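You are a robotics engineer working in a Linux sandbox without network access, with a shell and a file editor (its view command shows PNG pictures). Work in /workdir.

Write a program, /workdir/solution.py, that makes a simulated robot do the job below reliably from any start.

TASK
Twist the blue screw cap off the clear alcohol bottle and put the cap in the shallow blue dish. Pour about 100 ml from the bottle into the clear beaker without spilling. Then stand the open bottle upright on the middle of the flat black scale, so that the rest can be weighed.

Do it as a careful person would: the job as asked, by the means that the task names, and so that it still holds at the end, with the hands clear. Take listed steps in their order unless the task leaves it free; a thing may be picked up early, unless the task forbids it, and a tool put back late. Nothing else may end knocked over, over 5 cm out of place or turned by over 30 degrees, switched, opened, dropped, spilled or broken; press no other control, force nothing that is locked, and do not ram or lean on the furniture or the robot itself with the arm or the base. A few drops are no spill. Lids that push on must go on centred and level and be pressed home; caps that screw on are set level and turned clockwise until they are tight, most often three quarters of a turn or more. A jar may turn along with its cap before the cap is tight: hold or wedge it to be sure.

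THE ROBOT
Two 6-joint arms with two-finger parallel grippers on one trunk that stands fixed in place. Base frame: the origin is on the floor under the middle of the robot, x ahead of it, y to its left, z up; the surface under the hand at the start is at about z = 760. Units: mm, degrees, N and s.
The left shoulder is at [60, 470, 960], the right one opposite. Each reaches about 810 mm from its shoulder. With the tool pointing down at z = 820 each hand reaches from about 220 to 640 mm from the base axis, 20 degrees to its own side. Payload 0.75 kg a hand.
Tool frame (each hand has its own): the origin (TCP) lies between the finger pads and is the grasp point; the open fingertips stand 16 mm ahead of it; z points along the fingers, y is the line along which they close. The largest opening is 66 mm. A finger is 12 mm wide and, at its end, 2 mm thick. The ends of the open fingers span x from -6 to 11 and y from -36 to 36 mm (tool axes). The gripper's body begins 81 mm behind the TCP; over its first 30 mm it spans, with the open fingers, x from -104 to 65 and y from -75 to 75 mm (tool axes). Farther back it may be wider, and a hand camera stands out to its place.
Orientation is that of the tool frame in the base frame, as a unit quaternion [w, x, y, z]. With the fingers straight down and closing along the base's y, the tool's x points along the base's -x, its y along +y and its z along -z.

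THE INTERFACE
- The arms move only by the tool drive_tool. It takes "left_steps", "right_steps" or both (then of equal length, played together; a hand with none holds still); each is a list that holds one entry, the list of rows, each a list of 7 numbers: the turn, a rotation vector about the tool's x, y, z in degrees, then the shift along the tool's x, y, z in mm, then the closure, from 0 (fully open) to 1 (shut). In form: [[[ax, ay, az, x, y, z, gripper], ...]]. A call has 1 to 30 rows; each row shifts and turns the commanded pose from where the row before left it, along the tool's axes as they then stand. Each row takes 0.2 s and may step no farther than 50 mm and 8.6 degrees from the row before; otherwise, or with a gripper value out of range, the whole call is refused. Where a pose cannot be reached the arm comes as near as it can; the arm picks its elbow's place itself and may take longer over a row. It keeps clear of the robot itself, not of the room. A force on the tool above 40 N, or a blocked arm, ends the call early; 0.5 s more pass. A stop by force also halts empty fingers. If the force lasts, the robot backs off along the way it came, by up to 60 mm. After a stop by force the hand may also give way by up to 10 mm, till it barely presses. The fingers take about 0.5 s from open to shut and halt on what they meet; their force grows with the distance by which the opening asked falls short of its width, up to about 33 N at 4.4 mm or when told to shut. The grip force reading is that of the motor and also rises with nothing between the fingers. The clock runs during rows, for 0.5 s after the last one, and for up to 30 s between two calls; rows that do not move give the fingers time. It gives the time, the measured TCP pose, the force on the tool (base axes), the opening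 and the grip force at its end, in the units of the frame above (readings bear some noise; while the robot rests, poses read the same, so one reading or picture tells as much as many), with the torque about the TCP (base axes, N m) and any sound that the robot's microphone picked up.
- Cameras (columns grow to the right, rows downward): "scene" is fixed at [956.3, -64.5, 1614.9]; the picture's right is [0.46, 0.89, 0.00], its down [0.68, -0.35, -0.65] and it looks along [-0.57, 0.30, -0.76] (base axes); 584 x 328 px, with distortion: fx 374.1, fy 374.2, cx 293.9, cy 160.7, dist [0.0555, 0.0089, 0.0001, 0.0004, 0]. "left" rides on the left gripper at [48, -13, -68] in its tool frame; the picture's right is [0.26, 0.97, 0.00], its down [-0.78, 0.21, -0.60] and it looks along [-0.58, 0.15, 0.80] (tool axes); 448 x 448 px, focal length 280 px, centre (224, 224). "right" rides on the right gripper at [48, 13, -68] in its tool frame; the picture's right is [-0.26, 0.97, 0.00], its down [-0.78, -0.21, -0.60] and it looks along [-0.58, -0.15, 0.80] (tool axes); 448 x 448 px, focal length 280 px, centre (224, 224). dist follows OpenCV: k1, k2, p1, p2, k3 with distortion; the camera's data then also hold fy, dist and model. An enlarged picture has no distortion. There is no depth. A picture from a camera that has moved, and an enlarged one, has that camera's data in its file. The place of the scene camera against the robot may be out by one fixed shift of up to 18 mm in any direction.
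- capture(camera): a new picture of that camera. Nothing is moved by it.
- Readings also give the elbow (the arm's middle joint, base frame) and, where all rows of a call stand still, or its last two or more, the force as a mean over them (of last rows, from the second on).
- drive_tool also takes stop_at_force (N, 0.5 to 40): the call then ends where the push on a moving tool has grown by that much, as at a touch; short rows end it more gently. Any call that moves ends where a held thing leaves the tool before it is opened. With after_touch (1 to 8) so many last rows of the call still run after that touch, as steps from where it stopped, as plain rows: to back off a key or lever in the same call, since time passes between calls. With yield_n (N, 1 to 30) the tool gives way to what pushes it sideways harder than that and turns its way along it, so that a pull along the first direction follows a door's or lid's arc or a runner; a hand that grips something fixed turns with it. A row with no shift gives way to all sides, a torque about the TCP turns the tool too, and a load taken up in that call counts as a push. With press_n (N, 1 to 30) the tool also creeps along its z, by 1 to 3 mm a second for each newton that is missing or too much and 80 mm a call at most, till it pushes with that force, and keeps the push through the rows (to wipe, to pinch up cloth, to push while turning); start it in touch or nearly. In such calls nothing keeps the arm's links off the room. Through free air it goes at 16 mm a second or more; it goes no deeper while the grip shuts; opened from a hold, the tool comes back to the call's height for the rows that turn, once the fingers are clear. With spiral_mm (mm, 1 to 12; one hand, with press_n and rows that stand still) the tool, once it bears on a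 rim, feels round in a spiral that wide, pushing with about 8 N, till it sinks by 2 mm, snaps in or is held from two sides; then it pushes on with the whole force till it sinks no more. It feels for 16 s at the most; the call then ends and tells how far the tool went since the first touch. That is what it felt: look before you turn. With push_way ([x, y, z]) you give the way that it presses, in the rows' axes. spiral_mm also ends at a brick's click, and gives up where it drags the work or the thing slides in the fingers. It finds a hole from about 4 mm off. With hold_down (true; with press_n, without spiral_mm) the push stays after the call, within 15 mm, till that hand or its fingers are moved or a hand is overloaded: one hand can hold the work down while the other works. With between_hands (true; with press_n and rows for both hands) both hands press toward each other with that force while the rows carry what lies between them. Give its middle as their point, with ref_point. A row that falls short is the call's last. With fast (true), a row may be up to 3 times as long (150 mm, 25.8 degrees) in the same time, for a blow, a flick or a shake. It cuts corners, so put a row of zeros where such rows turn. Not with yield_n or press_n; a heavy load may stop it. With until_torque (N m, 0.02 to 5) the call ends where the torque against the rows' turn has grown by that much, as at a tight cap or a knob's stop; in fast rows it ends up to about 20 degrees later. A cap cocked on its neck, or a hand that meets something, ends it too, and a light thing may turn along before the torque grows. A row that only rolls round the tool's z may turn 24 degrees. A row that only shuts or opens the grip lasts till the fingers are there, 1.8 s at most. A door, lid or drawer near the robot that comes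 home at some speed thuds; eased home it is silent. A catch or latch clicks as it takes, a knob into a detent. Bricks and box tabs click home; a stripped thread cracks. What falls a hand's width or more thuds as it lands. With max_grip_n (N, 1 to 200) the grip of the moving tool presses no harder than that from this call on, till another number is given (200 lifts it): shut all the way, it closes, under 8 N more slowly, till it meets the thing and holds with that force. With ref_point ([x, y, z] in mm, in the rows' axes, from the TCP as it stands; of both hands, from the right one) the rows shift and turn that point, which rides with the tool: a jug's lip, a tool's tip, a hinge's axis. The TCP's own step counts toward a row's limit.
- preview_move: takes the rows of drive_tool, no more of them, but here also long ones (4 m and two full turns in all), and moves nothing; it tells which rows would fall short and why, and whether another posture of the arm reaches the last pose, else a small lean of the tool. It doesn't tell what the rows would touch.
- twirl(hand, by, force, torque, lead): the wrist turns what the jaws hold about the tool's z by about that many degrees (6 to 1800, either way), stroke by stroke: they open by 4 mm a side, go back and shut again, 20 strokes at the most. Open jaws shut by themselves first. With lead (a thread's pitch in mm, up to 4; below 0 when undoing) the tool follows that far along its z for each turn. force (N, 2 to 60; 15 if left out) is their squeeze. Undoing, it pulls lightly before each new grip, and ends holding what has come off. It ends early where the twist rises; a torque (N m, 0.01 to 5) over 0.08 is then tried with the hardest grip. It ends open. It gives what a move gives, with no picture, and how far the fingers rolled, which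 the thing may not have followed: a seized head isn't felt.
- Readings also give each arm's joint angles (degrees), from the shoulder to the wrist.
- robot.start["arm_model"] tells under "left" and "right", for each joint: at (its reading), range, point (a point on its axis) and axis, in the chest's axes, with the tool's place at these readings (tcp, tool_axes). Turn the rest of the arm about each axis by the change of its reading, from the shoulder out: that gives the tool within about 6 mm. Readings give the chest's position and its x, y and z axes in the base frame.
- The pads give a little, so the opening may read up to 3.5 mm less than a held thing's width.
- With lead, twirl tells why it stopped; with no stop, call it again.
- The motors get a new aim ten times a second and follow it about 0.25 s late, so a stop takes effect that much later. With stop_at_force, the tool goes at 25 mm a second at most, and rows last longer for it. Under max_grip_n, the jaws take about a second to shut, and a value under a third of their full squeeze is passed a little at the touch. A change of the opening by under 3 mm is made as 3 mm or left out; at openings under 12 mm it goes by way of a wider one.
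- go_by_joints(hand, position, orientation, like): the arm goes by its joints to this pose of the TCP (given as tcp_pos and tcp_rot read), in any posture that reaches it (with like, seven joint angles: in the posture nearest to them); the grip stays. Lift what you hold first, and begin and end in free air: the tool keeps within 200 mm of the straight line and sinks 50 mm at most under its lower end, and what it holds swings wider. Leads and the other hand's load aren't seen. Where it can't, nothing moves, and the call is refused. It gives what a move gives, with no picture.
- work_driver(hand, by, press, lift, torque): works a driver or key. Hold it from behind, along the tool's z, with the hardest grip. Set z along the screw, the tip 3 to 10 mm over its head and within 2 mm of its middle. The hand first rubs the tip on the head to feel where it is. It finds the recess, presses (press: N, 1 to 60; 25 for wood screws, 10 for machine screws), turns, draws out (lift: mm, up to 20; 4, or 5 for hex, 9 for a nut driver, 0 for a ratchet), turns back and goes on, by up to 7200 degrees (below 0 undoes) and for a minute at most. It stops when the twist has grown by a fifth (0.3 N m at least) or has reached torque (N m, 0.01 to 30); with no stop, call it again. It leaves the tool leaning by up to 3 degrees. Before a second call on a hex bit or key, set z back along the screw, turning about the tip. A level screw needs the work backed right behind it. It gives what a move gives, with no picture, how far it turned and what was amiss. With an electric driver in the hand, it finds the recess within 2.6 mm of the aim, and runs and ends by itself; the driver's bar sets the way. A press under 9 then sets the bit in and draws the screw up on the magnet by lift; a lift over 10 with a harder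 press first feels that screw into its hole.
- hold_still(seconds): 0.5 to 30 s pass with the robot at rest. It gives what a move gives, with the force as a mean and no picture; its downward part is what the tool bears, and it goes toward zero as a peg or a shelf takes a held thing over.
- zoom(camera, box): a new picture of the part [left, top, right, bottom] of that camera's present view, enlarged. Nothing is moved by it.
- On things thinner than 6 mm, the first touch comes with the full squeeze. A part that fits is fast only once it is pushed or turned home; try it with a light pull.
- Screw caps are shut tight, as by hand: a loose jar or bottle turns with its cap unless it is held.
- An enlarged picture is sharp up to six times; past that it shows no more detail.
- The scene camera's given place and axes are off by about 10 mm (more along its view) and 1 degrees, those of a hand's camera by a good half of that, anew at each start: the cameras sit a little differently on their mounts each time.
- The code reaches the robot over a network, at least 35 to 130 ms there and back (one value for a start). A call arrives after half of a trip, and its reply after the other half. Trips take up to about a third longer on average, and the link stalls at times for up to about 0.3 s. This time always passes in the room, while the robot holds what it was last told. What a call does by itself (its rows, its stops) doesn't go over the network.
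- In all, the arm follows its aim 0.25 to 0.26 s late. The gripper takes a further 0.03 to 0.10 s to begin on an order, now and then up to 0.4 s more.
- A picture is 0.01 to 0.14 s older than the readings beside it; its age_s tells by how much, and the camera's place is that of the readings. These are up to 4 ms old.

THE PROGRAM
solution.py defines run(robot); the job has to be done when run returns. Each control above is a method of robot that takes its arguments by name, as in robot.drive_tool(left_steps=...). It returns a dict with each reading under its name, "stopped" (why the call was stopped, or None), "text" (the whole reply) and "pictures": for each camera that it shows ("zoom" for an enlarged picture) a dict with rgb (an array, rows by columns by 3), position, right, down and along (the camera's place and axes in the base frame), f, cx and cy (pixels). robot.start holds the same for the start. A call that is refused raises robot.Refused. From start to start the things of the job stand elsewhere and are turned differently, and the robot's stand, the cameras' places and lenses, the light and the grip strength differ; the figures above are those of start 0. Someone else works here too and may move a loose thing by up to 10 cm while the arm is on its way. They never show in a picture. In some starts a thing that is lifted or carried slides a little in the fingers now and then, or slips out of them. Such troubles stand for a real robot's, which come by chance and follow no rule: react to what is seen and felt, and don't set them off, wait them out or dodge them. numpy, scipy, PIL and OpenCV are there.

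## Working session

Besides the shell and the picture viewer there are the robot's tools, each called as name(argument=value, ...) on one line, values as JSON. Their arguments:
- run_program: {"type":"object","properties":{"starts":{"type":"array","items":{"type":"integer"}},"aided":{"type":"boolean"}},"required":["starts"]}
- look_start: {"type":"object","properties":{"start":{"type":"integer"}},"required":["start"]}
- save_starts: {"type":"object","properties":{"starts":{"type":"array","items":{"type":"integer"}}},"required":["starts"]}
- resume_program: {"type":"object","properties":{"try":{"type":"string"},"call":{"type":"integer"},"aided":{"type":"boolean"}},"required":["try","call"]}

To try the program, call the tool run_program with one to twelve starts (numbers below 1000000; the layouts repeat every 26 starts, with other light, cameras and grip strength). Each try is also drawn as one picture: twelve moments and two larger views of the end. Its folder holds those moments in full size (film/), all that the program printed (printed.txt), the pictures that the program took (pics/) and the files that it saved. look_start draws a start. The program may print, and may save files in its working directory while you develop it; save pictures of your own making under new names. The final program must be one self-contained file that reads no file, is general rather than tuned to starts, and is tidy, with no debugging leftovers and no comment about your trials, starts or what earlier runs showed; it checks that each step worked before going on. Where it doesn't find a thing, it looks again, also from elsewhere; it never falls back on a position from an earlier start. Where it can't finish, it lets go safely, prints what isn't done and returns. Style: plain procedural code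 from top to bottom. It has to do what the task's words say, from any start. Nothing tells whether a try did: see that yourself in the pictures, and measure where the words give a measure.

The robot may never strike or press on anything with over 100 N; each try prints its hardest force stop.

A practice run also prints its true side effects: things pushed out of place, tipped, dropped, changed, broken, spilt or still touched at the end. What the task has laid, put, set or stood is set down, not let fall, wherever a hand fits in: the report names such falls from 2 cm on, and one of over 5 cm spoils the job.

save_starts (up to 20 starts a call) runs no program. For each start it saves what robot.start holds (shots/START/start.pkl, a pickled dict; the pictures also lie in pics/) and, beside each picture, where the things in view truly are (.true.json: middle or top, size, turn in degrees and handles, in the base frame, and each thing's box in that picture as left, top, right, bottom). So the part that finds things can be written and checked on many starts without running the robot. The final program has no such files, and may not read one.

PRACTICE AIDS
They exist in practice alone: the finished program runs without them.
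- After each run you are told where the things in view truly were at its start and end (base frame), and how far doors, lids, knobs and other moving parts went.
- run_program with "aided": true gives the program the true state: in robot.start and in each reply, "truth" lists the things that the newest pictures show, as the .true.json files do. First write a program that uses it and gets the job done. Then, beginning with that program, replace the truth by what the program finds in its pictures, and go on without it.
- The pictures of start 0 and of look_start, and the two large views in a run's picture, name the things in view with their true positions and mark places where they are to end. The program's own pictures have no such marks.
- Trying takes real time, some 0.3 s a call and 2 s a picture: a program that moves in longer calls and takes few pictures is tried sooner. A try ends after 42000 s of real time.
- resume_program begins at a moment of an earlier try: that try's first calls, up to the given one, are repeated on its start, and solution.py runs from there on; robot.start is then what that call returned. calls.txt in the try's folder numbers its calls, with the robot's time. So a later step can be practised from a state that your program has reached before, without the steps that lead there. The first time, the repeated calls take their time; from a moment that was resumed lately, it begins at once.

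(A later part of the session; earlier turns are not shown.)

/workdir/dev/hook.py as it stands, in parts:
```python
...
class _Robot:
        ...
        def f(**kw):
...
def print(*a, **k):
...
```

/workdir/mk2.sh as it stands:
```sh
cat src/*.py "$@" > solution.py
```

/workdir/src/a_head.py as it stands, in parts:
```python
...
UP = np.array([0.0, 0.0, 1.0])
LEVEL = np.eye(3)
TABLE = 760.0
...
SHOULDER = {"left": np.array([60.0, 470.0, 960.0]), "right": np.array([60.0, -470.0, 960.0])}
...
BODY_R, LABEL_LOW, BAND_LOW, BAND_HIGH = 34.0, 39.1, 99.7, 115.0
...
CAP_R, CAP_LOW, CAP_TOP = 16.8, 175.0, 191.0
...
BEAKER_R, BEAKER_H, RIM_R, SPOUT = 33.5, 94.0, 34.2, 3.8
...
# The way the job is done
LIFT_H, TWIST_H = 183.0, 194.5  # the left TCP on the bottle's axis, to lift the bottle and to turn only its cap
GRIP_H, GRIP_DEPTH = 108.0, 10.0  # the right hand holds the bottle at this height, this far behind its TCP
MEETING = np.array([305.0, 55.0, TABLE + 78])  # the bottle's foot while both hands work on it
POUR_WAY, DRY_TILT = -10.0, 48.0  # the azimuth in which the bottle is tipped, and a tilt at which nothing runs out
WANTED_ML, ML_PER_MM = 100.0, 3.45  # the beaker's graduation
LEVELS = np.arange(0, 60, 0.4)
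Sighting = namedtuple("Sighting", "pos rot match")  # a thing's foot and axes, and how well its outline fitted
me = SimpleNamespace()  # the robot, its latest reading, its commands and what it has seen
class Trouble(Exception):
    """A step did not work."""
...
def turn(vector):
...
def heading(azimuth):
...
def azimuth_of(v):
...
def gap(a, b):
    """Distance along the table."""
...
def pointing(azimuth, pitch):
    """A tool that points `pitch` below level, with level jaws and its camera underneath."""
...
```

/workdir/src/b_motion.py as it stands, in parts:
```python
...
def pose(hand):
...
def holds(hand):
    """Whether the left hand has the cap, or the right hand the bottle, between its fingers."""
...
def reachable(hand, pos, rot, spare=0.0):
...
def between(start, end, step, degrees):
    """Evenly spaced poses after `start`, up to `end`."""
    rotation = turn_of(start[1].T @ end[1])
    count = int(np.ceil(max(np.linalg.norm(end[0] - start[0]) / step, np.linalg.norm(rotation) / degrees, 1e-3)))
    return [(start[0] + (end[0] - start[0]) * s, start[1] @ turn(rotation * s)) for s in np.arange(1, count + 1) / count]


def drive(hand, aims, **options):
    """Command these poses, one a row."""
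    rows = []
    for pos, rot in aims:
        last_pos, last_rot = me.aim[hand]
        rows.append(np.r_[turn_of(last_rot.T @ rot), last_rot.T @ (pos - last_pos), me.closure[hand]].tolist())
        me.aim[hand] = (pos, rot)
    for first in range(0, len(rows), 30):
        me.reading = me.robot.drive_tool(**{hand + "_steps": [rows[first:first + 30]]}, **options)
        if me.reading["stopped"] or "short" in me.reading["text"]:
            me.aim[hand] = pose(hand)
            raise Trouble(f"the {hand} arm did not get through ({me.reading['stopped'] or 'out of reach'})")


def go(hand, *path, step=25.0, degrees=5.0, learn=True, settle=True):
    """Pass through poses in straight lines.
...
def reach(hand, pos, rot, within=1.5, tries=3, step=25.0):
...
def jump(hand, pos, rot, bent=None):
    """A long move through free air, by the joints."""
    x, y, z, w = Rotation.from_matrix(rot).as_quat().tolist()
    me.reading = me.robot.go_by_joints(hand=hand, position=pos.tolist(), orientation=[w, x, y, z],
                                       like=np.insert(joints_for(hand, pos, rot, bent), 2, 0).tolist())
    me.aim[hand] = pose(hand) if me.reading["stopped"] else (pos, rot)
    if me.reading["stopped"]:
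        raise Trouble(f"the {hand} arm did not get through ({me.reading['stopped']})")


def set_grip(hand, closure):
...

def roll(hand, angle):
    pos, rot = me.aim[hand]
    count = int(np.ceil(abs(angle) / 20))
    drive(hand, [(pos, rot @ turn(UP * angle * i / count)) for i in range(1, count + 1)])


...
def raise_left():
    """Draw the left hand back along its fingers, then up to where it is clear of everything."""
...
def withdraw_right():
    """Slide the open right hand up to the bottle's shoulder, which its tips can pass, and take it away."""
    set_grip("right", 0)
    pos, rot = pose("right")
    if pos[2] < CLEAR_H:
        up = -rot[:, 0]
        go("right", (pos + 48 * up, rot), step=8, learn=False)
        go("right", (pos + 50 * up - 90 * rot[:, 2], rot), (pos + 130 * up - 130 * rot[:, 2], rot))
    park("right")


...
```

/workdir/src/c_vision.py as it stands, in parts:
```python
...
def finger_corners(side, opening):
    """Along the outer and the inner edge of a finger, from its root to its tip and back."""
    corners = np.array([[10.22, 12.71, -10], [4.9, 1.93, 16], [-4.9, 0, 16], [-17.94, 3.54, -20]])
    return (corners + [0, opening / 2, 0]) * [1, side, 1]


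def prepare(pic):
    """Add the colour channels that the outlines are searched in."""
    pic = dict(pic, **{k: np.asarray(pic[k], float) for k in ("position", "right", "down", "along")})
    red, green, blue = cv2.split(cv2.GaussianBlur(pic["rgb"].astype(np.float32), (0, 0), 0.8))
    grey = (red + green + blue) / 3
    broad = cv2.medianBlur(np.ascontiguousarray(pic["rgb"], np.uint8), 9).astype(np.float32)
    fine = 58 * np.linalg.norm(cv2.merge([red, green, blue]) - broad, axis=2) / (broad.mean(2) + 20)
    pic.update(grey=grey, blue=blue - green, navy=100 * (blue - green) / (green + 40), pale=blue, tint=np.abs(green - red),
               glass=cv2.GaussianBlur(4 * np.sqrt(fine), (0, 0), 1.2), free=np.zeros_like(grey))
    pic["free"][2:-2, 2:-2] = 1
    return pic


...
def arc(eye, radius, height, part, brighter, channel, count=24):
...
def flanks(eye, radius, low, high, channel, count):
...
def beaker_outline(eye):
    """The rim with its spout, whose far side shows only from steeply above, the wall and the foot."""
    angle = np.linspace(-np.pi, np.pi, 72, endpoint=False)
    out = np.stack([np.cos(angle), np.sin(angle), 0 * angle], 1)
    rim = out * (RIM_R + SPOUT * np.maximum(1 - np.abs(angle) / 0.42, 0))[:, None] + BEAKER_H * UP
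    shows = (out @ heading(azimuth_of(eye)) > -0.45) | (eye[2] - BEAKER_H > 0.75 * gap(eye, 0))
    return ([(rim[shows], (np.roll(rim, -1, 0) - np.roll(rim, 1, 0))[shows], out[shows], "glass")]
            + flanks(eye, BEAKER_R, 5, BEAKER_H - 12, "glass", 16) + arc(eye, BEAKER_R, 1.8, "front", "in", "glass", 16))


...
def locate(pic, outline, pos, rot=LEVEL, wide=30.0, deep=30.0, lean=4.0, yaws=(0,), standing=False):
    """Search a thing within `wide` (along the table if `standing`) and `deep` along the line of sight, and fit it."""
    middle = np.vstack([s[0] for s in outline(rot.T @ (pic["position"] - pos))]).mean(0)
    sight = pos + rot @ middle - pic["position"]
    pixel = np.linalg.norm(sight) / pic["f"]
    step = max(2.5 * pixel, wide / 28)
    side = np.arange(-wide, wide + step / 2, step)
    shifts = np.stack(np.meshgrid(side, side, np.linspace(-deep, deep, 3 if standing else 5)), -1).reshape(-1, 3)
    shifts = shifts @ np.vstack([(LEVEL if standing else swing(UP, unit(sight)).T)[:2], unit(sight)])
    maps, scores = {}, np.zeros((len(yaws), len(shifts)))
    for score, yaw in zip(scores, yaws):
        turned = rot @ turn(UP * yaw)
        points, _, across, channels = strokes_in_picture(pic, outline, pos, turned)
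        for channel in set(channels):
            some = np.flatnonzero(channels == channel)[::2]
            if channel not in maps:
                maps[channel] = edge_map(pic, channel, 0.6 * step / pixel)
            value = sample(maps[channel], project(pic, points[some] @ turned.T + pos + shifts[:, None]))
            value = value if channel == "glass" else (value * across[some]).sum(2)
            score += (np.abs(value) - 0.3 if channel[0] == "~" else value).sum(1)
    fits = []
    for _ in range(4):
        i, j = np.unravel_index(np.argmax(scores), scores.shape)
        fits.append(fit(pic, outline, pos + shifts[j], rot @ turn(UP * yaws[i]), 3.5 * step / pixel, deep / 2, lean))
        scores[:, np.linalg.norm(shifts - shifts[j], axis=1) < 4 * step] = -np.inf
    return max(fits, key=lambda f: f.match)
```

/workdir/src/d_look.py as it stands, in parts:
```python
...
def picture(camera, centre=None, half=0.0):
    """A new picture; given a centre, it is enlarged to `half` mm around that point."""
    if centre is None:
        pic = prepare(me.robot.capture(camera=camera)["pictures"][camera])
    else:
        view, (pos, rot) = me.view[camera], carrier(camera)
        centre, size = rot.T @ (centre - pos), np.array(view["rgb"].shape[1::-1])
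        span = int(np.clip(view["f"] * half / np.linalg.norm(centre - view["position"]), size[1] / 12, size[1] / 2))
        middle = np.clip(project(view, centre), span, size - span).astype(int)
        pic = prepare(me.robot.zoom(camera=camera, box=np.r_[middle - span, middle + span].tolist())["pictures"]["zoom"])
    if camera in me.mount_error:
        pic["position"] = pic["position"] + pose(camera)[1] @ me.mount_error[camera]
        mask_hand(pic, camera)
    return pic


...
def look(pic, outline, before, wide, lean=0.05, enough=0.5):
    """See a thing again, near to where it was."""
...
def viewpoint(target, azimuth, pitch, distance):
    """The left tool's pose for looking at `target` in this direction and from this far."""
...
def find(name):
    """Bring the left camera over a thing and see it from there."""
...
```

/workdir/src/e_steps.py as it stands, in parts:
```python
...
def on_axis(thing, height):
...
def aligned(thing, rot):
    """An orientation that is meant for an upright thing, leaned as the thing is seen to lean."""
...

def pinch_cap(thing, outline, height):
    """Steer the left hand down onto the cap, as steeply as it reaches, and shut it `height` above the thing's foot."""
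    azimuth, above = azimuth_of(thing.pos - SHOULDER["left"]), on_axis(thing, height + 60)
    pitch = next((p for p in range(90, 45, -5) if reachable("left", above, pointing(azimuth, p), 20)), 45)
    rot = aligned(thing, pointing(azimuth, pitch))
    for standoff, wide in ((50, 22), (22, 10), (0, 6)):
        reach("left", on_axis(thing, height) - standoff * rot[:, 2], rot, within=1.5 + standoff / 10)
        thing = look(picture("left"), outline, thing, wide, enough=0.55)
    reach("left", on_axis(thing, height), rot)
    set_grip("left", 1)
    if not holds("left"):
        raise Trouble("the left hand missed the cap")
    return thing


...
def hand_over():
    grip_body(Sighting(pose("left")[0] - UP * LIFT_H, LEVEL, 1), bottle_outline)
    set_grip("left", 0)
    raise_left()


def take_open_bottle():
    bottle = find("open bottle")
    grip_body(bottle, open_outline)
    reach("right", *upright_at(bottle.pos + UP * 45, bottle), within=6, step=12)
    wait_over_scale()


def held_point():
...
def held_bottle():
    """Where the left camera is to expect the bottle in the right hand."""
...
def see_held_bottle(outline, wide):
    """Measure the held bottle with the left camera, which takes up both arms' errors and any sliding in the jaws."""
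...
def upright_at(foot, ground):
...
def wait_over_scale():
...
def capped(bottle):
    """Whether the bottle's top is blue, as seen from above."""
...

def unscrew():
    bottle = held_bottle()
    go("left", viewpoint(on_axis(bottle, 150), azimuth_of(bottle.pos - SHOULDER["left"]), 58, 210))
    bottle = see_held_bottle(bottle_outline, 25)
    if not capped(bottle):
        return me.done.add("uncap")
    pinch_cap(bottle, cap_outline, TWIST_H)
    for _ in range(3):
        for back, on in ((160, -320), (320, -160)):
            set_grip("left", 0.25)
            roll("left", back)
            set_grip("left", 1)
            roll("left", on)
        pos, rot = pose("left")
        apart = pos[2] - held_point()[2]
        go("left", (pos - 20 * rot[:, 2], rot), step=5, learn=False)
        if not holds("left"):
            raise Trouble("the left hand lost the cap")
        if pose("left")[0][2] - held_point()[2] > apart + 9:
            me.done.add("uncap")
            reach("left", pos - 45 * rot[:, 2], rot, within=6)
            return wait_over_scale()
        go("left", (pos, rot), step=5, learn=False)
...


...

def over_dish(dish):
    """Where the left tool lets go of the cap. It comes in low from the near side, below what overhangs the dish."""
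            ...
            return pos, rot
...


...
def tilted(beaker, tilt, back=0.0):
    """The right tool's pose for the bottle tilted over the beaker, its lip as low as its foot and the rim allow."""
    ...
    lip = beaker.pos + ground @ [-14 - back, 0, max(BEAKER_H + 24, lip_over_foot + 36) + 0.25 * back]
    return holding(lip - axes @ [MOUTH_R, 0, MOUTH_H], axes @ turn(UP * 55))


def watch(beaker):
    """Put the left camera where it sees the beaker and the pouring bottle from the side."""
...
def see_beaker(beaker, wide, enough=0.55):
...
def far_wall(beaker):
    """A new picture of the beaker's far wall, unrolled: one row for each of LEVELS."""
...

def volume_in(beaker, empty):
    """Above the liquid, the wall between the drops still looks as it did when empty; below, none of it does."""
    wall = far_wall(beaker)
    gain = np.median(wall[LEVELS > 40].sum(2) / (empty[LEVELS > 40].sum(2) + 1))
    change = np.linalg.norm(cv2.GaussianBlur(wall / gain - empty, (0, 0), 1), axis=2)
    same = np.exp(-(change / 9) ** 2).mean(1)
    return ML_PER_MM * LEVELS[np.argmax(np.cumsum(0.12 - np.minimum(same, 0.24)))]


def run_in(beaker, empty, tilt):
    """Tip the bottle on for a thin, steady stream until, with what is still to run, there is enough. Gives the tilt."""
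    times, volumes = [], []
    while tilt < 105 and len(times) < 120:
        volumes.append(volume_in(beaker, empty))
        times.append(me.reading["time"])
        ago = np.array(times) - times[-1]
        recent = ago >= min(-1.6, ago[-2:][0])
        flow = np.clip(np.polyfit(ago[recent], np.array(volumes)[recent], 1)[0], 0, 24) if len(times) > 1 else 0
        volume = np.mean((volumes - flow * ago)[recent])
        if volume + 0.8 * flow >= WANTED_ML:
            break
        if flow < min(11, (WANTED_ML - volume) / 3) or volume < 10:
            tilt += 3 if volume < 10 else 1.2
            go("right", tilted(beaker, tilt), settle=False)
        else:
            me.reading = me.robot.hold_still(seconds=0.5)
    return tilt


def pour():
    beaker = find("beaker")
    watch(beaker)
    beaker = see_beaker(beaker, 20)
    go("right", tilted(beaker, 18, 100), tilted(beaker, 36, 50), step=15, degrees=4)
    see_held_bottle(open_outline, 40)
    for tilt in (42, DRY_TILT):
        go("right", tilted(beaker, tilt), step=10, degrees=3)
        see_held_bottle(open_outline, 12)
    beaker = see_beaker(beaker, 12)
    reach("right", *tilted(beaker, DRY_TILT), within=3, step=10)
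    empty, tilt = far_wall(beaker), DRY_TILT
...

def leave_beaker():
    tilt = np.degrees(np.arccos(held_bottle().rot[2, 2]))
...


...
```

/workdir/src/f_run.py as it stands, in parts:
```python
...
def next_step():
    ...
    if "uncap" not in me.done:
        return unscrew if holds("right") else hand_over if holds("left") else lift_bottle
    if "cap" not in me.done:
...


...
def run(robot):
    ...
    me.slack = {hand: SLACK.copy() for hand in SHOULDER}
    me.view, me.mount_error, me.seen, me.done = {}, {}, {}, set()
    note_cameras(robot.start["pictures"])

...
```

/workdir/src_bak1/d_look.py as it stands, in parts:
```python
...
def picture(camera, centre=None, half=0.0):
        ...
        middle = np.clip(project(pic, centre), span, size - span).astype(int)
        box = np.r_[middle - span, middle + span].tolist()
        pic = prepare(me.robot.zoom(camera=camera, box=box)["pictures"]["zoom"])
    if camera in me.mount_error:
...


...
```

```bash
cd /workdir; rm -rf src_bak3; cp -r src src_bak3; python3 - <<'EOF'
import re
def sub(f, a, b):
    s = open(f).read(); assert s.count(a) == 1, (f, a, s.count(a)); open(f, 'w').write(s.replace(a, b))
A,B,C,D,E,F = ['src/'+n for n in ('a_head.py','b_motion.py','c_vision.py','d_look.py','e_steps.py','f_run.py')]
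# (a)
sub(C, "[[10.22, 12.71, -10], [4.9, 1.93, 16], [-4.9, 0, 16], [-17.94, 3.54, -20]]", "[[13.52, 12.71, -10], [8.2, 1.93, 16], [-1.6, 0, 16], [-14.64, 3.54, -20]]")
sub(A, "183.0, 194.5", "183.0, 192.5")
sub(A, "108.0, 10.0", "110.0, 10.0")
sub(A, """POUR_WAY, DRY_TILT""", """ASIDE = np.array([380.0, -260.0, TABLE + 150])  # the bottle's foot while the left hand needs the room
STROKE, PITCH = 160.0, 3.3  # how far the wrist rolls to either side, and how far the cap rises in a full turn
POUR_WAY, DRY_TILT""")
# (g)
sub(B, """            me.aim[hand] = pose(hand)
            raise Trouble(f"the {hand} arm did not get through ({me.reading['stopped'] or 'out of reach'})")
""", """            give_up_move(hand)
""")
sub(B, """def drive(hand, aims, **options):""", """def give_up_move(hand):
    me.aim = {each: pose(each) for each in SHOULDER}
    raise Trouble(f"the {hand} arm did not get through ({me.reading['stopped'] or 'out of reach'})")


def drive(hand, aims):""")
sub(B, "[rows[first:first + 30]]}, **options)", "[rows[first:first + 30]]})")
sub(B, """    me.aim[hand] = pose(hand) if me.reading["stopped"] else (pos, rot)
    if me.reading["stopped"]:
        raise Trouble(f"the {hand} arm did not get through ({me.reading['stopped']})")
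""", """    me.aim[hand] = (pos, rot)
    if me.reading["stopped"]:
        give_up_move(hand)
""")
sub(B, """def roll(hand, angle):
    pos, rot = me.aim[hand]
    count = int(np.ceil(abs(angle) / 20))
    drive(hand, [(pos, rot @ turn(UP * angle * i / count)) for i in range(1, count + 1)])
""", """def roll_left(strokes, rise=0.0):
    \"\"\"Roll the left hand by so many strokes, clockwise from behind, rising by `rise` in a full turn.\"\"\"
    pos, rot = pose("left")
    angles = np.sign(strokes) * STROKE * np.arange(1, abs(strokes) + 1)
    go("left", *[(pos - rise * abs(a) / 360 * rot[:, 2], rot @ turn(UP * a)) for a in angles], degrees=7, learn=False)
""")
sub(B, """        up = -rot[:, 0]
""", """        up = rot @ me.held[:, 2]
""")
sub(B, """    return [(start[0] + (end[0] - start[0]) * s, start[1] @ turn(rotation * s)) for s in np.arange(1, count + 1) / count]
""", """    shares = np.arange(1, count + 1) / count
    return [(start[0] + (end[0] - start[0]) * share, start[1] @ turn(rotation * share)) for share in shares]
""")
# tidy
sub(C, """    pic.update(grey=grey, blue=blue - green, navy=100 * (blue - green) / (green + 40), pale=blue, tint=np.abs(green - red),
               glass=cv2.GaussianBlur(4 * np.sqrt(fine), (0, 0), 1.2), free=np.zeros_like(grey))""",
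"""    pic.update(grey=grey, blue=blue - green, navy=100 * (blue - green) / (green + 40), pale=blue,
               tint=np.abs(green - red), glass=cv2.GaussianBlur(4 * np.sqrt(fine), (0, 0), 1.2),
               free=np.zeros_like(grey))""")
sub(C, """            + flanks(eye, BEAKER_R, 5, BEAKER_H - 12, "glass", 16) + arc(eye, BEAKER_R, 1.8, "front", "in", "glass", 16))""",
"""            + flanks(eye, BEAKER_R, 5, BEAKER_H - 12, "glass", 16)
            + arc(eye, BEAKER_R, 1.8, "front", "in", "glass", 16))""")
sub(D, """        pic = prepare(me.robot.zoom(camera=camera, box=np.r_[middle - span, middle + span].tolist())["pictures"]["zoom"])""",
"""        box = np.r_[middle - span, middle + span].tolist()
        pic = prepare(me.robot.zoom(camera=camera, box=box)["pictures"]["zoom"])""")
# (c) more candidates
sub(C, """    fits = []
    for _ in range(4):
""", """    fits = []
    while len(fits) < 4 or (len(fits) < 12 and scores.max() > -np.inf and max(f.match for f in fits) < 0.55):
""")

s = open(E).read()
i, j = s.index("def pinch_cap"), s.index("def take_open_bottle")
s = s[:i] + '''def close_in(thing, outline, height, rot, standoffs):
    """Steer the left hand along its fingers onto the cap, looking on the way, and shut it at `height`."""
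    for standoff in standoffs:
        reach("left", on_axis(thing, height) - standoff * rot[:, 2], rot, within=1.5 + standoff / 10)
        thing = look(picture("left"), outline, thing, 7 + 0.3 * standoff, enough=0.55)
    reach("left", on_axis(thing, height), rot)
    set_grip("left", 1)
    if not holds("left"):
        raise Trouble("the left hand missed the cap")
    return thing


def pinch_cap(thing, outline, height):
    """Take the cap from as steeply above as the left hand reaches."""
    azimuth, above = azimuth_of(thing.pos - SHOULDER["left"]), on_axis(thing, height + 60)
    pitch = next((p for p in range(90, 45, -5) if reachable("left", above, pointing(azimuth, p), 45)), 45)
    return close_in(thing, outline, height, aligned(thing, pointing(azimuth, pitch)), (50, 22, 0))


def take_by_cap():
    pinch_cap(find("bottle"), cap_outline, LIFT_H)
    me.pickup, me.loaded = pose("left"), "left"


def carry_to_meeting():
    (start, rot), pos = me.pickup, pose("left")[0]
    azimuth, meeting = azimuth_of(start - SHOULDER["left"]), MEETING + UP * (start[2] - TABLE)
    path = [(meeting, turn(UP * (azimuth_of(meeting - SHOULDER["left"]) - azimuth)) @ rot)]
    if pos[2] < start[2] + 20:
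        reach("left", pos + UP * 30, rot, within=5, step=12)
    if gap(pos, start) < 20:
        path.insert(0, (start - 15 * heading(azimuth) + UP * (meeting[2] - start[2]), rot))
    go("left", *path, step=15)


def grip_body(bottle, outline):
    """The body is wider than the jaws: they pass round the shoulder, slide down and hold it behind their tips."""
    azimuth, seen_by_left = azimuth_of(bottle.pos - SHOULDER["right"]), bottle
    jump("right", on_axis(bottle, 165) - 190 * heading(azimuth), pointing(azimuth, 20))
    for height, ahead, pitch, wide, lean in ((85, -135, 24, 50, 4), (148, -65, 10, 15, 3),
                                             (155, -15, 4, 10, 0.5), (153, GRIP_DEPTH, 4, 8, 0.5)):
        rot = aligned(bottle, pointing(azimuth, pitch))
        reach("right", on_axis(bottle, height) + ahead * rot[:, 2], rot, within=1 + abs(ahead) / 15)
        seen = locate(picture("right"), outline, bottle.pos, bottle.rot, wide, 0.7 * wide, lean)
        if seen.match > 0.38:
            bottle = seen
        elif ahead < -BODY_R:
            raise Trouble("the right hand does not see the bottle")
    reach("right", on_axis(bottle, 148) + GRIP_DEPTH * rot[:, 2], rot, within=1)
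    reach("right", on_axis(bottle, GRIP_H) + GRIP_DEPTH * rot[:, 2], rot, within=3, tries=2, step=6)
    set_grip("right", 1)
    if not holds("right"):
        raise Trouble("the right hand missed the bottle")
    me.held = pose("right")[1].T @ aligned(bottle, turn(UP * azimuth))
    me.shift = held_point() - on_axis(seen_by_left, GRIP_H)
    me.loaded = "right"
    go("right", pose("right"), learn=False)


def hand_over():
    carry_to_meeting()
    grip_body(Sighting(pose("left")[0] - UP * LIFT_H, LEVEL, 1), bottle_outline)
    set_grip("left", 0)
    raise_left()


''' + s[j:]
i, j = s.index("def unscrew"), s.index("def over_dish")
s = s[:i] + '''def look_at_held_bottle(outline):
    bottle = held_bottle()
    go("left", viewpoint(on_axis(bottle, 150), azimuth_of(bottle.pos - SHOULDER["left"]), 58, 210))
    return see_held_bottle(outline, 25)


def unscrew():
    """A short stroke loosens the cap and a long one frees it, so the fingers need not let go of a free cap."""
    bottle = look_at_held_bottle(bottle_outline)
    if not capped(bottle):
        return me.done.add("uncap")
    bottle = pinch_cap(bottle, cap_outline, TWIST_H)
    roll_left(-1, PITCH)
    for _ in range(3):
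        set_grip("left", 0)
        roll_left(2)
        bottle = look(picture("left"), cap_outline, bottle, 14, enough=0.4)
        bottle = close_in(bottle, cap_outline, TWIST_H, pose("left")[1], ())
        roll_left(-2, PITCH)
        pos, rot = pose("left")
        apart = pos[2] - held_point()[2]
        go("left", (pos - 20 * rot[:, 2], rot), step=5, learn=False)
        if not holds("left"):
            raise Trouble("the left hand lost the cap")
        if pose("left")[0][2] - held_point()[2] > apart + 9:
            me.done.add("uncap")
            reach("left", pos - 45 * rot[:, 2], rot, within=6)
            return wait_over_scale()
        go("left", (pos, rot), step=5, learn=False)
    raise Trouble("the cap does not come loose")


def pick_up_cap():
    if holds("right"):
        bottle = held_bottle()
        go("right", upright_at(bottle.pos + UP * (ASIDE - bottle.pos), me.seen["scale"]),
           upright_at(ASIDE, me.seen["scale"]), step=15)
    pinch_cap(find("cap"), loose_cap_outline, TWIST_H - CAP_LOW)
    raise_left()


''' + s[j:]
i, j = s.index("def volume_in"), s.index("def leave_beaker")
s = s[:i] + '''def volume_in(beaker, empty):
    """Above the liquid, the wall between the drops still looks as it did when empty; below, none of it does."""
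    wall, dry = far_wall(beaker), LEVELS > 40
    gain = np.median(wall[dry].sum(2) / (empty[dry].sum(2) + 1))
    change = np.linalg.norm(cv2.GaussianBlur(wall / gain - empty, (0, 0), 1.5), axis=2)
    least = np.percentile(change, 20, axis=1)
    wet = np.clip(least / (2 * np.percentile(least[dry], 30) + 1.5) - 1, -0.4, 0.8)
    level = LEVELS[np.argmax(np.cumsum(wet))] - 0.6
    return ML_PER_MM * level if level > 4 else 0.0


def run_in(beaker, empty, tilt, flow):
    """Tip the bottle on for a thin, steady stream until, with what is still to run, there is enough. Gives the tilt."""
    readings = []
    for _ in range(120):
        volume = volume_in(beaker, empty)
        if volume > 0:
            readings.append((me.reading["time"], volume))
            times, volumes = np.array(readings[-3:]).T
            if len(readings) > 1:
                flow = np.clip(np.polyfit(times - times[-1], volumes, 1)[0], 0, 24)
            volume = np.mean(volumes + flow * (times[-1] - times))
        if tilt > 100 or volume + 0.7 * flow >= WANTED_ML:
            break
        if volume == 0 or flow < min(11, (WANTED_ML - volume) / 3):
            tilt += 1.3 if readings else 2.5
            go("right", tilted(beaker, tilt), settle=False)
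        else:
            me.reading = me.robot.hold_still(seconds=0.5)
    return tilt


def pour():
    if "cap" in me.seen:
        wait_over_scale()
    beaker = find("beaker")
    watch(beaker)
    beaker = see_beaker(beaker, 20)
    go("right", tilted(beaker, 18, 100), tilted(beaker, 36, 50), step=15, degrees=4)
    see_held_bottle(open_outline, 40)
    for tilt in (42, DRY_TILT):
        go("right", tilted(beaker, tilt), step=10, degrees=3)
        see_held_bottle(open_outline, 12)
    beaker = see_beaker(beaker, 12)
    reach("right", *tilted(beaker, DRY_TILT), within=3, step=10)
    empty, tilt = far_wall(beaker), DRY_TILT
    for portion in range(4):
        go("right", tilted(beaker, tilt), step=15, degrees=4, settle=False)
        tilt = run_in(beaker, empty, tilt, flow=0 if portion else 15) - 3
        go("right", tilted(beaker, tilt - 12), tilted(beaker, DRY_TILT), degrees=7.5)
        me.reading = me.robot.hold_still(seconds=1.5)
        volume = volume_in(beaker, empty)
        if volume > 0.88 * WANTED_ML:
            break
    else:
        raise Trouble(f"only about {volume:.0f} ml came into the beaker")
    print(f"About {volume:.0f} ml are in the beaker.")
    me.done.add("pour")
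    leave_beaker()
    raise_left()


''' + s[j:]
s = s.replace("axes @ turn(UP * 55)", "axes @ turn(UP * 70)")
open(E, 'w').write(s)

sub(F, "else lift_bottle", "else take_by_cap")
sub(F, """        raise_left()


def let_go""", """        raise_left()
    for hand in SHOULDER:
        if holds(hand):
            jump(hand, *me.aim[hand])


def let_go""")
sub(F, """    me.view, me.mount_error""", """    me.held, me.shift = pointing(0, 0).T, np.zeros(3)
    me.view, me.mount_error""")
EOF
cat > dev/c1.py <<'EOF'
exec(open('/workdir/dev/off.py').read())
import re
for r in sys.argv[1:]:
    for l in open(r+'/log.txt'):
        if ' see ' in l and 'grip_body' in l: print(r, l.strip())
EOF
python3 dev/c1.py runs/034_start100 runs/034_start102 runs/034_start111 | head -50
```

```text
runs/034_start100 #53 see 20 grip_body bottle m=0.33 pos=[320  40 852] d=[ 15.9 -16.6   3.9] lean=[4.3 0.8]
runs/034_start100 #62 see 21 grip_body bottle m=0.35 pos=[325  20 852] d=[ 20.2 -35.4   1.7] lean=[6.2 1.9]
runs/034_start100 #71 see 22 grip_body bottle m=0.38 pos=[319  38 856] d=[ 13.  -16.7   5.7] lean=[ 3.3 -2.8]
runs/034_start100 #73 see 23 grip_body bottle m=0.66 pos=[315  54 859] d=[-3.4 15.5  2.7] lean=[ 2.7 -2.5]
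runs/034_start100 #76 see 24 grip_body bottle m=0.71 pos=[315  53 856] d=[-0.6 -0.2 -2.5] lean=[ 2.6 -2.3]
runs/034_start100 #80 see 25 grip_body bottle m=0.71 pos=[314  53 856] d=[-0.6  0.  -0.5] lean=[ 2.6 -2.3]
runs/034_start102 #53 see 18 grip_body bottle m=0.31 pos=[318  24 837] d=[ 12.8 -29.8  -4.9] lean=[2.3 7.4]
runs/034_start102 #62 see 19 grip_body bottle m=0.33 pos=[320  32 836] d=[ 13.5 -24.3  -4.4] lean=[1.6 5. ]
runs/034_start102 #71 see 20 grip_body bottle m=0.31 pos=[311  34 837] d=[  4.8 -22.4  -4.1] lean=[-0.1  6.7]
runs/034_start102 #80 see 21 grip_body bottle m=0.33 pos=[316  24 836] d=[  8.6 -32.9  -4.7] lean=[3.1 7.8]
runs/034_start111 #53 see 18 grip_body bottle m=0.64 pos=[295  68 850] d=[-8.3 13.9  5.1] lean=[-2.3 -1.3]
runs/034_start111 #55 see 19 grip_body bottle m=0.56 pos=[295  69 849] d=[-0.1  0.2 -0.2] lean=[-2.3 -1.2]
runs/034_start111 #58 see 20 grip_body bottle m=0.43 pos=[297  68 849] d=[ 1.3 -0.5 -0.9] lean=[-2.3 -1. ]
runs/034_start111 #60 see 21 grip_body bottle m=0.28 pos=[298  68 848] d=[ 1.2 -0.6 -0.8] lean=[-2.3 -1. ]
runs/034_start111 #69 see 22 grip_body bottle m=0.66 pos=[297  68 851] d=[-7.5 13.3  5.2] lean=[-2.6 -1.1]
runs/034_start111 #71 see 23 grip_body bottle m=0.61 pos=[297  68 850] d=[-0.4  0.3 -0.3] lean=[-2.5 -1. ]
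runs/034_start111 #74 see 24 grip_body bottle m=0.42 pos=[298  67 849] d=[ 0.9 -0.5 -1.1] lean=[-2.4 -0.9]
runs/034_start111 #78 see 25 grip_body bottle m=0.30 pos=[299  68 848] d=[ 1.2  0.1 -0.9] lean=[-2.4 -0.9]
runs/034_start111 #87 see 26 grip_body bottle m=0.65 pos=[299  66 852] d=[-7.3 12.5  5.1] lean=[-2.6 -0.9]
runs/034_start111 #89 see 27 grip_body bottle m=0.63 pos=[299  67 852] d=[ 0.   0.9 -0.1] lean=[-2.7 -0.9]
runs/034_start111 #93 see 28 grip_body bottle m=0.53 pos=[300  67 851] d=[ 1.  -0.4 -1. ] lean=[-2.6 -0.9]
runs/034_start111 #97 see 29 grip_body bottle m=0.33 pos=[301  66 850] d=[ 1.  -0.5 -0.7] lean=[-2.6 -0.7]
runs/034_start111 #106 see 30 grip_body bottle m=0.64 pos=[300  65 854] d=[-7.  11.9  5.7] lean=[-3.  -0.8]
runs/034_start111 #108 see 31 grip_body bottle m=0.60 pos=[301  65 854] d=[ 0.3  0.  -0.2] lean=[-2.8 -0.6]
runs/034_start111 #111 see 32 grip_body bottle m=0.43 pos=[301  65 853] d=[ 0.4 -0.5 -1.3] lean=[-2.7 -0.5]
runs/034_start111 #114 see 33 grip_body bottle m=0.28 pos=[302  65 852] d=[ 1.3 -0.1 -0.8] lean=[-2.7 -0.5]
```

```bash
cd /workdir; python3 - <<'EOF'
def sub(f, a, b):
    s = open(f).read(); assert s.count(a) == 1, (f, a, s.count(a)); open(f, 'w').write(s.replace(a, b))
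E='src/e_steps.py'
sub(E, """    if "cap" in me.seen:
        wait_over_scale()
""", "")
sub(E, "seen.match > 0.38", "seen.match > 0.42")
EOF
sh mk2.sh dev/hook.py; python3 -c "import solution"; awk 'length>120{print FILENAME": "FNR}' src/*.py; cat lg.sh sm.sh
```

```text
#!/bin/sh
# usage: lg.sh rundir [grep pattern]
cut -c1-160 $1/log.txt | sed 's/go go/go/; s/set_grip//; s/jump jump/jump/' | grep -E "${2:-.}"
#!/bin/sh
# usage: sm.sh runNumber : one summary line per start
for d in $(ls -d runs/$1_start* | sort -V); do echo "== $d $(grep -E 'About|Done|Not done|^[a-z_]+: ' $d/log.txt | cut -c1-110 | tr '\n' ';') vol $(grep ' vol ' $d/log.txt | awk '$4>0{printf "%s ",$4}')"; done
```

run_program(starts=[102,103,107,109], aided=true)

```text
start 102: the program ran to its end; ended at 243 s after 194 calls; force stops 0; side effects: none; picture: runs/037_start102/film.png
truly, at the start (base frame, mm): alcohol bottle middle [379.0, 171.0, 854.0], turned -24.0 degrees; spare dish top [564.0, 49.0, 764.0], turned -21.0 degrees; lab beaker middle [548.0, -128.0, 807.0], turned 164.0 degrees; bench scale pan top [362.0, -70.0, 778.0], turned -90.0 degrees; lid middle [379.0, 171.0, 943.0], turned -24.0 degrees; count button middle [303.0, 148.0, 810.0], slid to -0.0 (shut 0.0, open 6.0); zero button middle [303.0, 108.0, 808.0], slid to -0.0 (shut 0.0, open 4.0); bench scale tare button middle [258.0, -125.0, 779.0], slid to -0.0 (shut 0.0, open 2.0); bench scale middle [344.0, -70.0, 769.0], turned -90.0 degrees; test button middle [480.0, 285.0, 828.0], slid to -0.0 (shut 0.0, open 4.0); tester hood middle [586.0, 340.0, 862.0], turned to -0.0 degrees (shut 0.0, open 100.0); spare blue dish middle [564.0, 49.0, 772.0], turned -21.0 degrees; lens cleaning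 brush middle [550.0, -225.0, 776.0], turned 2.0 degrees
truly, at the end (base frame, mm): alcohol bottle middle [363.0, -69.0, 872.0], turned -50.0 degrees; spare dish top [564.0, 49.0, 764.0], turned -21.0 degrees; lab beaker middle [548.0, -128.0, 807.0], turned 164.0 degrees; top blister tray middle [462.0, -497.0, 862.0], turned -77.0 degrees; greased lens barrel middle [502.0, -464.0, 872.0], turned -128.0 degrees; greased lens barrel middle [492.0, -420.0, 872.0], turned -136.0 degrees; greased lens barrel middle [512.0, -508.0, 872.0], turned -8.0 degrees; stacked blister tray middle [462.0, -497.0, 842.0], turned -77.0 degrees; greased lens barrel middle [522.0, -552.0, 872.0], turned -137.0 degrees; greased lens barrel middle [547.0, -454.0, 872.0], turned -67.0 degrees; greased lens barrel middle [537.0, -410.0, 872.0], turned 154.0 degrees; greased lens barrel middle [557.0, -498.0, 872.0], turned -133.0 degrees; stacked blister tray middle [462.0, -497.0, 822.0], turned -77.0 degrees; greased lens barrel middle [567.0, -542.0, 872.0], turned 8.0 degrees; stacked blister tray middle [462.0, -497.0, 802.0], turned -77.0 degrees; stacked blister tray middle [462.0, -497.0, 782.0], turned -77.0 degrees
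truly, parts that move: count button slides from 0 (shut) to 6 (open) mm: -0 at the start, -0 to -0 on the way, -0 at the end; zero button slides from 0 (shut) to 4 (open) mm: -0 at the start, -0 to -0 on the way, -0 at the end; bench scale tare button slides from 0 (shut) to 2 (open) mm: -0 at the start, -0 to -0 on the way, -0 at the end; test button slides from 0 (shut) to 4 (open) mm: -0 at the start, -0 to -0 on the way, -0 at the end; tester hood turns from 0 (shut) to 100 (open) degrees: -0 at the start, -0 to -0 on the way, -0 at the end; alcohol pump slides from 0 (shut) to 13 (open) mm: -0 at the start, -0 to -0 on the way, -0 at the end; grease pump slides from 0 (shut) to 13 (open) mm: -0 at the start, -0 to -0 on the way, -0 at the end

start 103: the program ran to its end; ended at 229 s after 193 calls; force stops 0; side effects: none; picture: runs/037_start103/film.png
truly, at the start (base frame, mm): alcohol bottle middle [371.0, 143.0, 854.0], turned -43.0 degrees; spare dish top [601.0, 70.0, 764.0], turned -90.0 degrees; lab beaker middle [581.0, -68.0, 807.0], turned -90.0 degrees; bench scale pan top [424.0, -20.0, 778.0], turned -90.0 degrees; lid middle [371.0, 143.0, 943.0], turned -43.0 degrees; test button middle [430.0, 335.0, 828.0], slid to -0.0 (shut 0.0, open 4.0); bench scale tare button middle [320.0, -75.0, 779.0], slid to -0.0 (shut 0.0, open 2.0); bench scale middle [406.0, -20.0, 769.0], turned -90.0 degrees; tester hood middle [536.0, 390.0, 862.0], turned to -0.0 degrees (shut 0.0, open 100.0); tester power switch middle [430.0, 450.0, 825.0], turned to 0.0 degrees (shut 0.0, open 24.0); lens cleaning brush middle [500.0, -175.0, 776.0], turned 2.0 degrees; alcohol pump middle [704.0, 130.0, 918.0], slid to -0.0 (shut 0.0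, open 13.0); greased lens barrel middle [442.0, -370.0, 872.0], turned -136.0 degrees; greased lens barrel middle [487.0, -360.0, 872.0], turned 155.0 degrees; spare blue dish middle [601.0, 70.0, 772.0], turned -90.0 degrees; grease pump middle [701.0, -30.0, 938.0], slid to -0.0 (shut 0.0, open 13.0)
truly, at the end (base frame, mm): alcohol bottle middle [427.0, -21.0, 872.0], turned -77.0 degrees; spare dish top [601.0, 70.0, 764.0], turned -90.0 degrees; lab beaker middle [581.0, -68.0, 807.0], turned -90.0 degrees; greased lens barrel middle [462.0, -458.0, 872.0], turned -8.0 degrees; greased lens barrel middle [452.0, -414.0, 872.0], turned -128.0 degrees; top blister tray middle [412.0, -446.0, 862.0], turned -77.0 degrees; greased lens barrel middle [472.0, -502.0, 872.0], turned -137.0 degrees; greased lens barrel middle [507.0, -448.0, 872.0], turned -133.0 degrees; greased lens barrel middle [442.0, -370.0, 872.0], turned -136.0 degrees; greased lens barrel middle [497.0, -404.0, 872.0], turned -67.0 degrees; greased lens barrel middle [517.0, -492.0, 872.0], turned 8.0 degrees; stacked blister tray middle [412.0, -446.0, 842.0], turned -77.0 degrees; greased lens barrel middle [487.0, -360.0, 872.0], turned 155.0 degrees; stacked blister tray middle [412.0, -446.0, 822.0], turned -77.0 degrees; tester hood middle [536.0, 390.0, 862.0], turned to -0.0 degrees (shut 0.0, open 100.0); stacked blister tray middle [412.0, -446.0, 802.0], turned -77.0 degrees
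truly, parts that move: test button slides from 0 (shut) to 4 (open) mm: -0 at the start, -0 to -0 on the way, -0 at the end; bench scale tare button slides from 0 (shut) to 2 (open) mm: -0 at the start, -0 to -0 on the way, -0 at the end; tester hood turns from 0 (shut) to 100 (open) degrees: -0 at the start, -0 to -0 on the way, -0 at the end; tester power switch turns from 0 (shut) to 24 (open) degrees: 0 at the start, 0 to 0 on the way, 0 at the end; alcohol pump slides from 0 (shut) to 13 (open) mm: -0 at the start, -0 to -0 on the way, -0 at the end; grease pump slides from 0 (shut) to 13 (open) mm: -0 at the start, -0 to -0 on the way, -0 at the end; count button slides from 0 (shut) to 6 (open) mm: -0 at the start, -0 to -0 on the way, -0 at the end; zero button slides from 0 (shut) to 4 (open) mm: -0 at the start, -0 to -0 on the way, -0 at the end

start 107: the program ran to its end; ended at 246 s after 198 calls; force stops 0; side effects: none; picture: runs/037_start107/film.png
truly, at the start (base frame, mm): alcohol bottle middle [476.0, 35.0, 854.0], turned -155.0 degrees; spare dish top [611.0, -30.0, 764.0], turned -90.0 degrees; lab beaker middle [586.0, -167.0, 807.0], turned -163.0 degrees; bench scale pan top [434.0, -120.0, 778.0], turned -90.0 degrees; bench scale tare button middle [330.0, -175.0, 779.0], slid to -0.0 (shut 0.0, open 2.0); lid middle [476.0, 35.0, 943.0], turned -155.0 degrees; bench scale middle [416.0, -120.0, 769.0], turned -90.0 degrees; count button middle [303.0, 98.0, 810.0], slid to -0.0 (shut 0.0, open 6.0); lens cleaning brush middle [550.0, -275.0, 776.0], turned 2.0 degrees; greased lens barrel middle [492.0, -470.0, 872.0], turned -136.0 degrees; greased lens barrel middle [537.0, -460.0, 872.0], turned 155.0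 degrees; tester power switch middle [480.0, 350.0, 825.0], turned to 0.0 degrees (shut 0.0, open 24.0); greased lens barrel middle [502.0, -514.0, 872.0], turned -128.0 degrees; greased lens barrel middle [547.0, -504.0, 872.0], turned -67.0 degrees; spare blue dish middle [611.0, -30.0, 772.0], turned -90.0 degrees; top blister tray middle [462.0, -546.0, 862.0], turned -77.0 degrees
truly, at the end (base frame, mm): alcohol bottle middle [436.0, -119.0, 872.0], turned 167.0 degrees; spare dish top [611.0, -30.0, 764.0], turned -90.0 degrees; lab beaker middle [586.0, -167.0, 807.0], turned -163.0 degrees; bench scale pan top [434.0, -120.0, 778.0], turned -90.0 degrees; greased lens barrel middle [492.0, -470.0, 872.0], turned -136.0 degrees; greased lens barrel middle [502.0, -514.0, 872.0], turned -128.0 degrees; top blister tray middle [462.0, -546.0, 862.0], turned -77.0 degrees; greased lens barrel middle [537.0, -460.0, 872.0], turned 155.0 degrees; greased lens barrel middle [512.0, -558.0, 872.0], turned -8.0 degrees; greased lens barrel middle [547.0, -504.0, 872.0], turned -67.0 degrees; stacked blister tray middle [462.0, -546.0, 842.0], turned -77.0 degrees; greased lens barrel middle [557.0, -548.0, 872.0], turned -133.0 degrees; greased lens barrel middle [522.0, -602.0, 872.0], turned -137.0 degrees; stacked blister tray middle [462.0, -546.0, 822.0], turned -77.0 degrees; greased lens barrel middle [567.0, -592.0, 872.0], turned 8.0 degrees; stacked blister tray middle [462.0, -546.0, 802.0], turned -77.0 degrees
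truly, parts that move: bench scale tare button slides from 0 (shut) to 2 (open) mm: -0 at the start, -0 to -0 on the way, -0 at the end; count button slides from 0 (shut) to 6 (open) mm: -0 at the start, -0 to -0 on the way, -0 at the end; tester power switch turns from 0 (shut) to 24 (open) degrees: 0 at the start, 0 to 0 on the way, 0 at the end; test button slides from 0 (shut) to 4 (open) mm: -0 at the start, -0 to -0 on the way, -0 at the end; zero button slides from 0 (shut) to 4 (open) mm: -0 at the start, -0 to -0 on the way, -0 at the end; tester hood turns from 0 (shut) to 100 (open) degrees: -0 at the start, -0 to -0 on the way, -0 at the end; alcohol pump slides from 0 (shut) to 13 (open) mm: -0 at the start, -0 to -0 on the way, -0 at the end; grease pump slides from 0 (shut) to 13 (open) mm: -0 at the start, -0 to -0 on the way, -0 at the end

start 109: the program ran to its end; ended at 251 s after 208 calls; force stops 0; side effects: none; picture: runs/037_start109/film.png
truly, at the start (base frame, mm): alcohol bottle middle [475.0, 120.0, 854.0], turned -106.0 degrees; spare dish top [604.0, 70.0, 764.0], turned -90.0 degrees; lab beaker middle [584.0, -68.0, 807.0], turned -90.0 degrees; bench scale pan top [427.0, -20.0, 778.0], turned -90.0 degrees; lid middle [475.0, 120.0, 943.0], turned -106.0 degrees; bench scale tare button middle [323.0, -75.0, 779.0], slid to -0.0 (shut 0.0, open 2.0); count button middle [303.0, 198.0, 810.0], slid to -0.0 (shut 0.0, open 6.0); zero button middle [303.0, 158.0, 808.0], slid to -0.0 (shut 0.0, open 4.0); bench scale middle [409.0, -20.0, 769.0], turned -90.0 degrees; test button middle [480.0, 335.0, 828.0], slid to -0.0 (shut 0.0, open 4.0); greased lens barrel middle [492.0, -370.0, 872.0], turned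 -136.0 degrees; lens cleaning brush middle [550.0, -175.0, 776.0], turned 2.0 degrees; tester power switch middle [480.0, 450.0, 825.0], turned to 0.0 degrees (shut 0.0, open 24.0); tester hood middle [586.0, 390.0, 862.0], turned to -0.0 degrees (shut 0.0, open 100.0); top blister tray middle [462.0, -446.0, 862.0], turned -77.0 degrees
truly, at the end (base frame, mm): alcohol bottle middle [428.0, -21.0, 872.0], turned -137.0 degrees; spare dish top [604.0, 70.0, 764.0], turned -90.0 degrees; lab beaker middle [584.0, -68.0, 807.0], turned -90.0 degrees; bench scale pan top [427.0, -20.0, 778.0], turned -90.0 degrees; tester power switch middle [480.0, 450.0, 825.0], turned to 0.0 degrees (shut 0.0, open 24.0); tester hood middle [586.0, 390.0, 862.0], turned to -0.0 degrees (shut 0.0, open 100.0); test button middle [480.0, 335.0, 828.0], slid to -0.0 (shut 0.0, open 4.0); count button middle [303.0, 198.0, 810.0], slid to -0.0 (shut 0.0, open 6.0)
truly, parts that move: bench scale tare button slides from 0 (shut) to 2 (open) mm: -0 at the start, -0 to -0 on the way, -0 at the end; count button slides from 0 (shut) to 6 (open) mm: -0 at the start, -0 to -0 on the way, -0 at the end; zero button slides from 0 (shut) to 4 (open) mm: -0 at the start, -0 to -0 on the way, -0 at the end; test button slides from 0 (shut) to 4 (open) mm: -0 at the start, -0 to -0 on the way, -0 at the end; tester power switch turns from 0 (shut) to 24 (open) degrees: 0 at the start, 0 to 0 on the way, 0 at the end; tester hood turns from 0 (shut) to 100 (open) degrees: -0 at the start, -0 to -0 on the way, -0 at the end; alcohol pump slides from 0 (shut) to 13 (open) mm: -0 at the start, -0 to -0 on the way, -0 at the end; grease pump slides from 0 (shut) to 13 (open) mm: -0 at the start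, -0 to -0 on the way, -0 at the end
MISHAP pour 110
MISHAP pour 123
```

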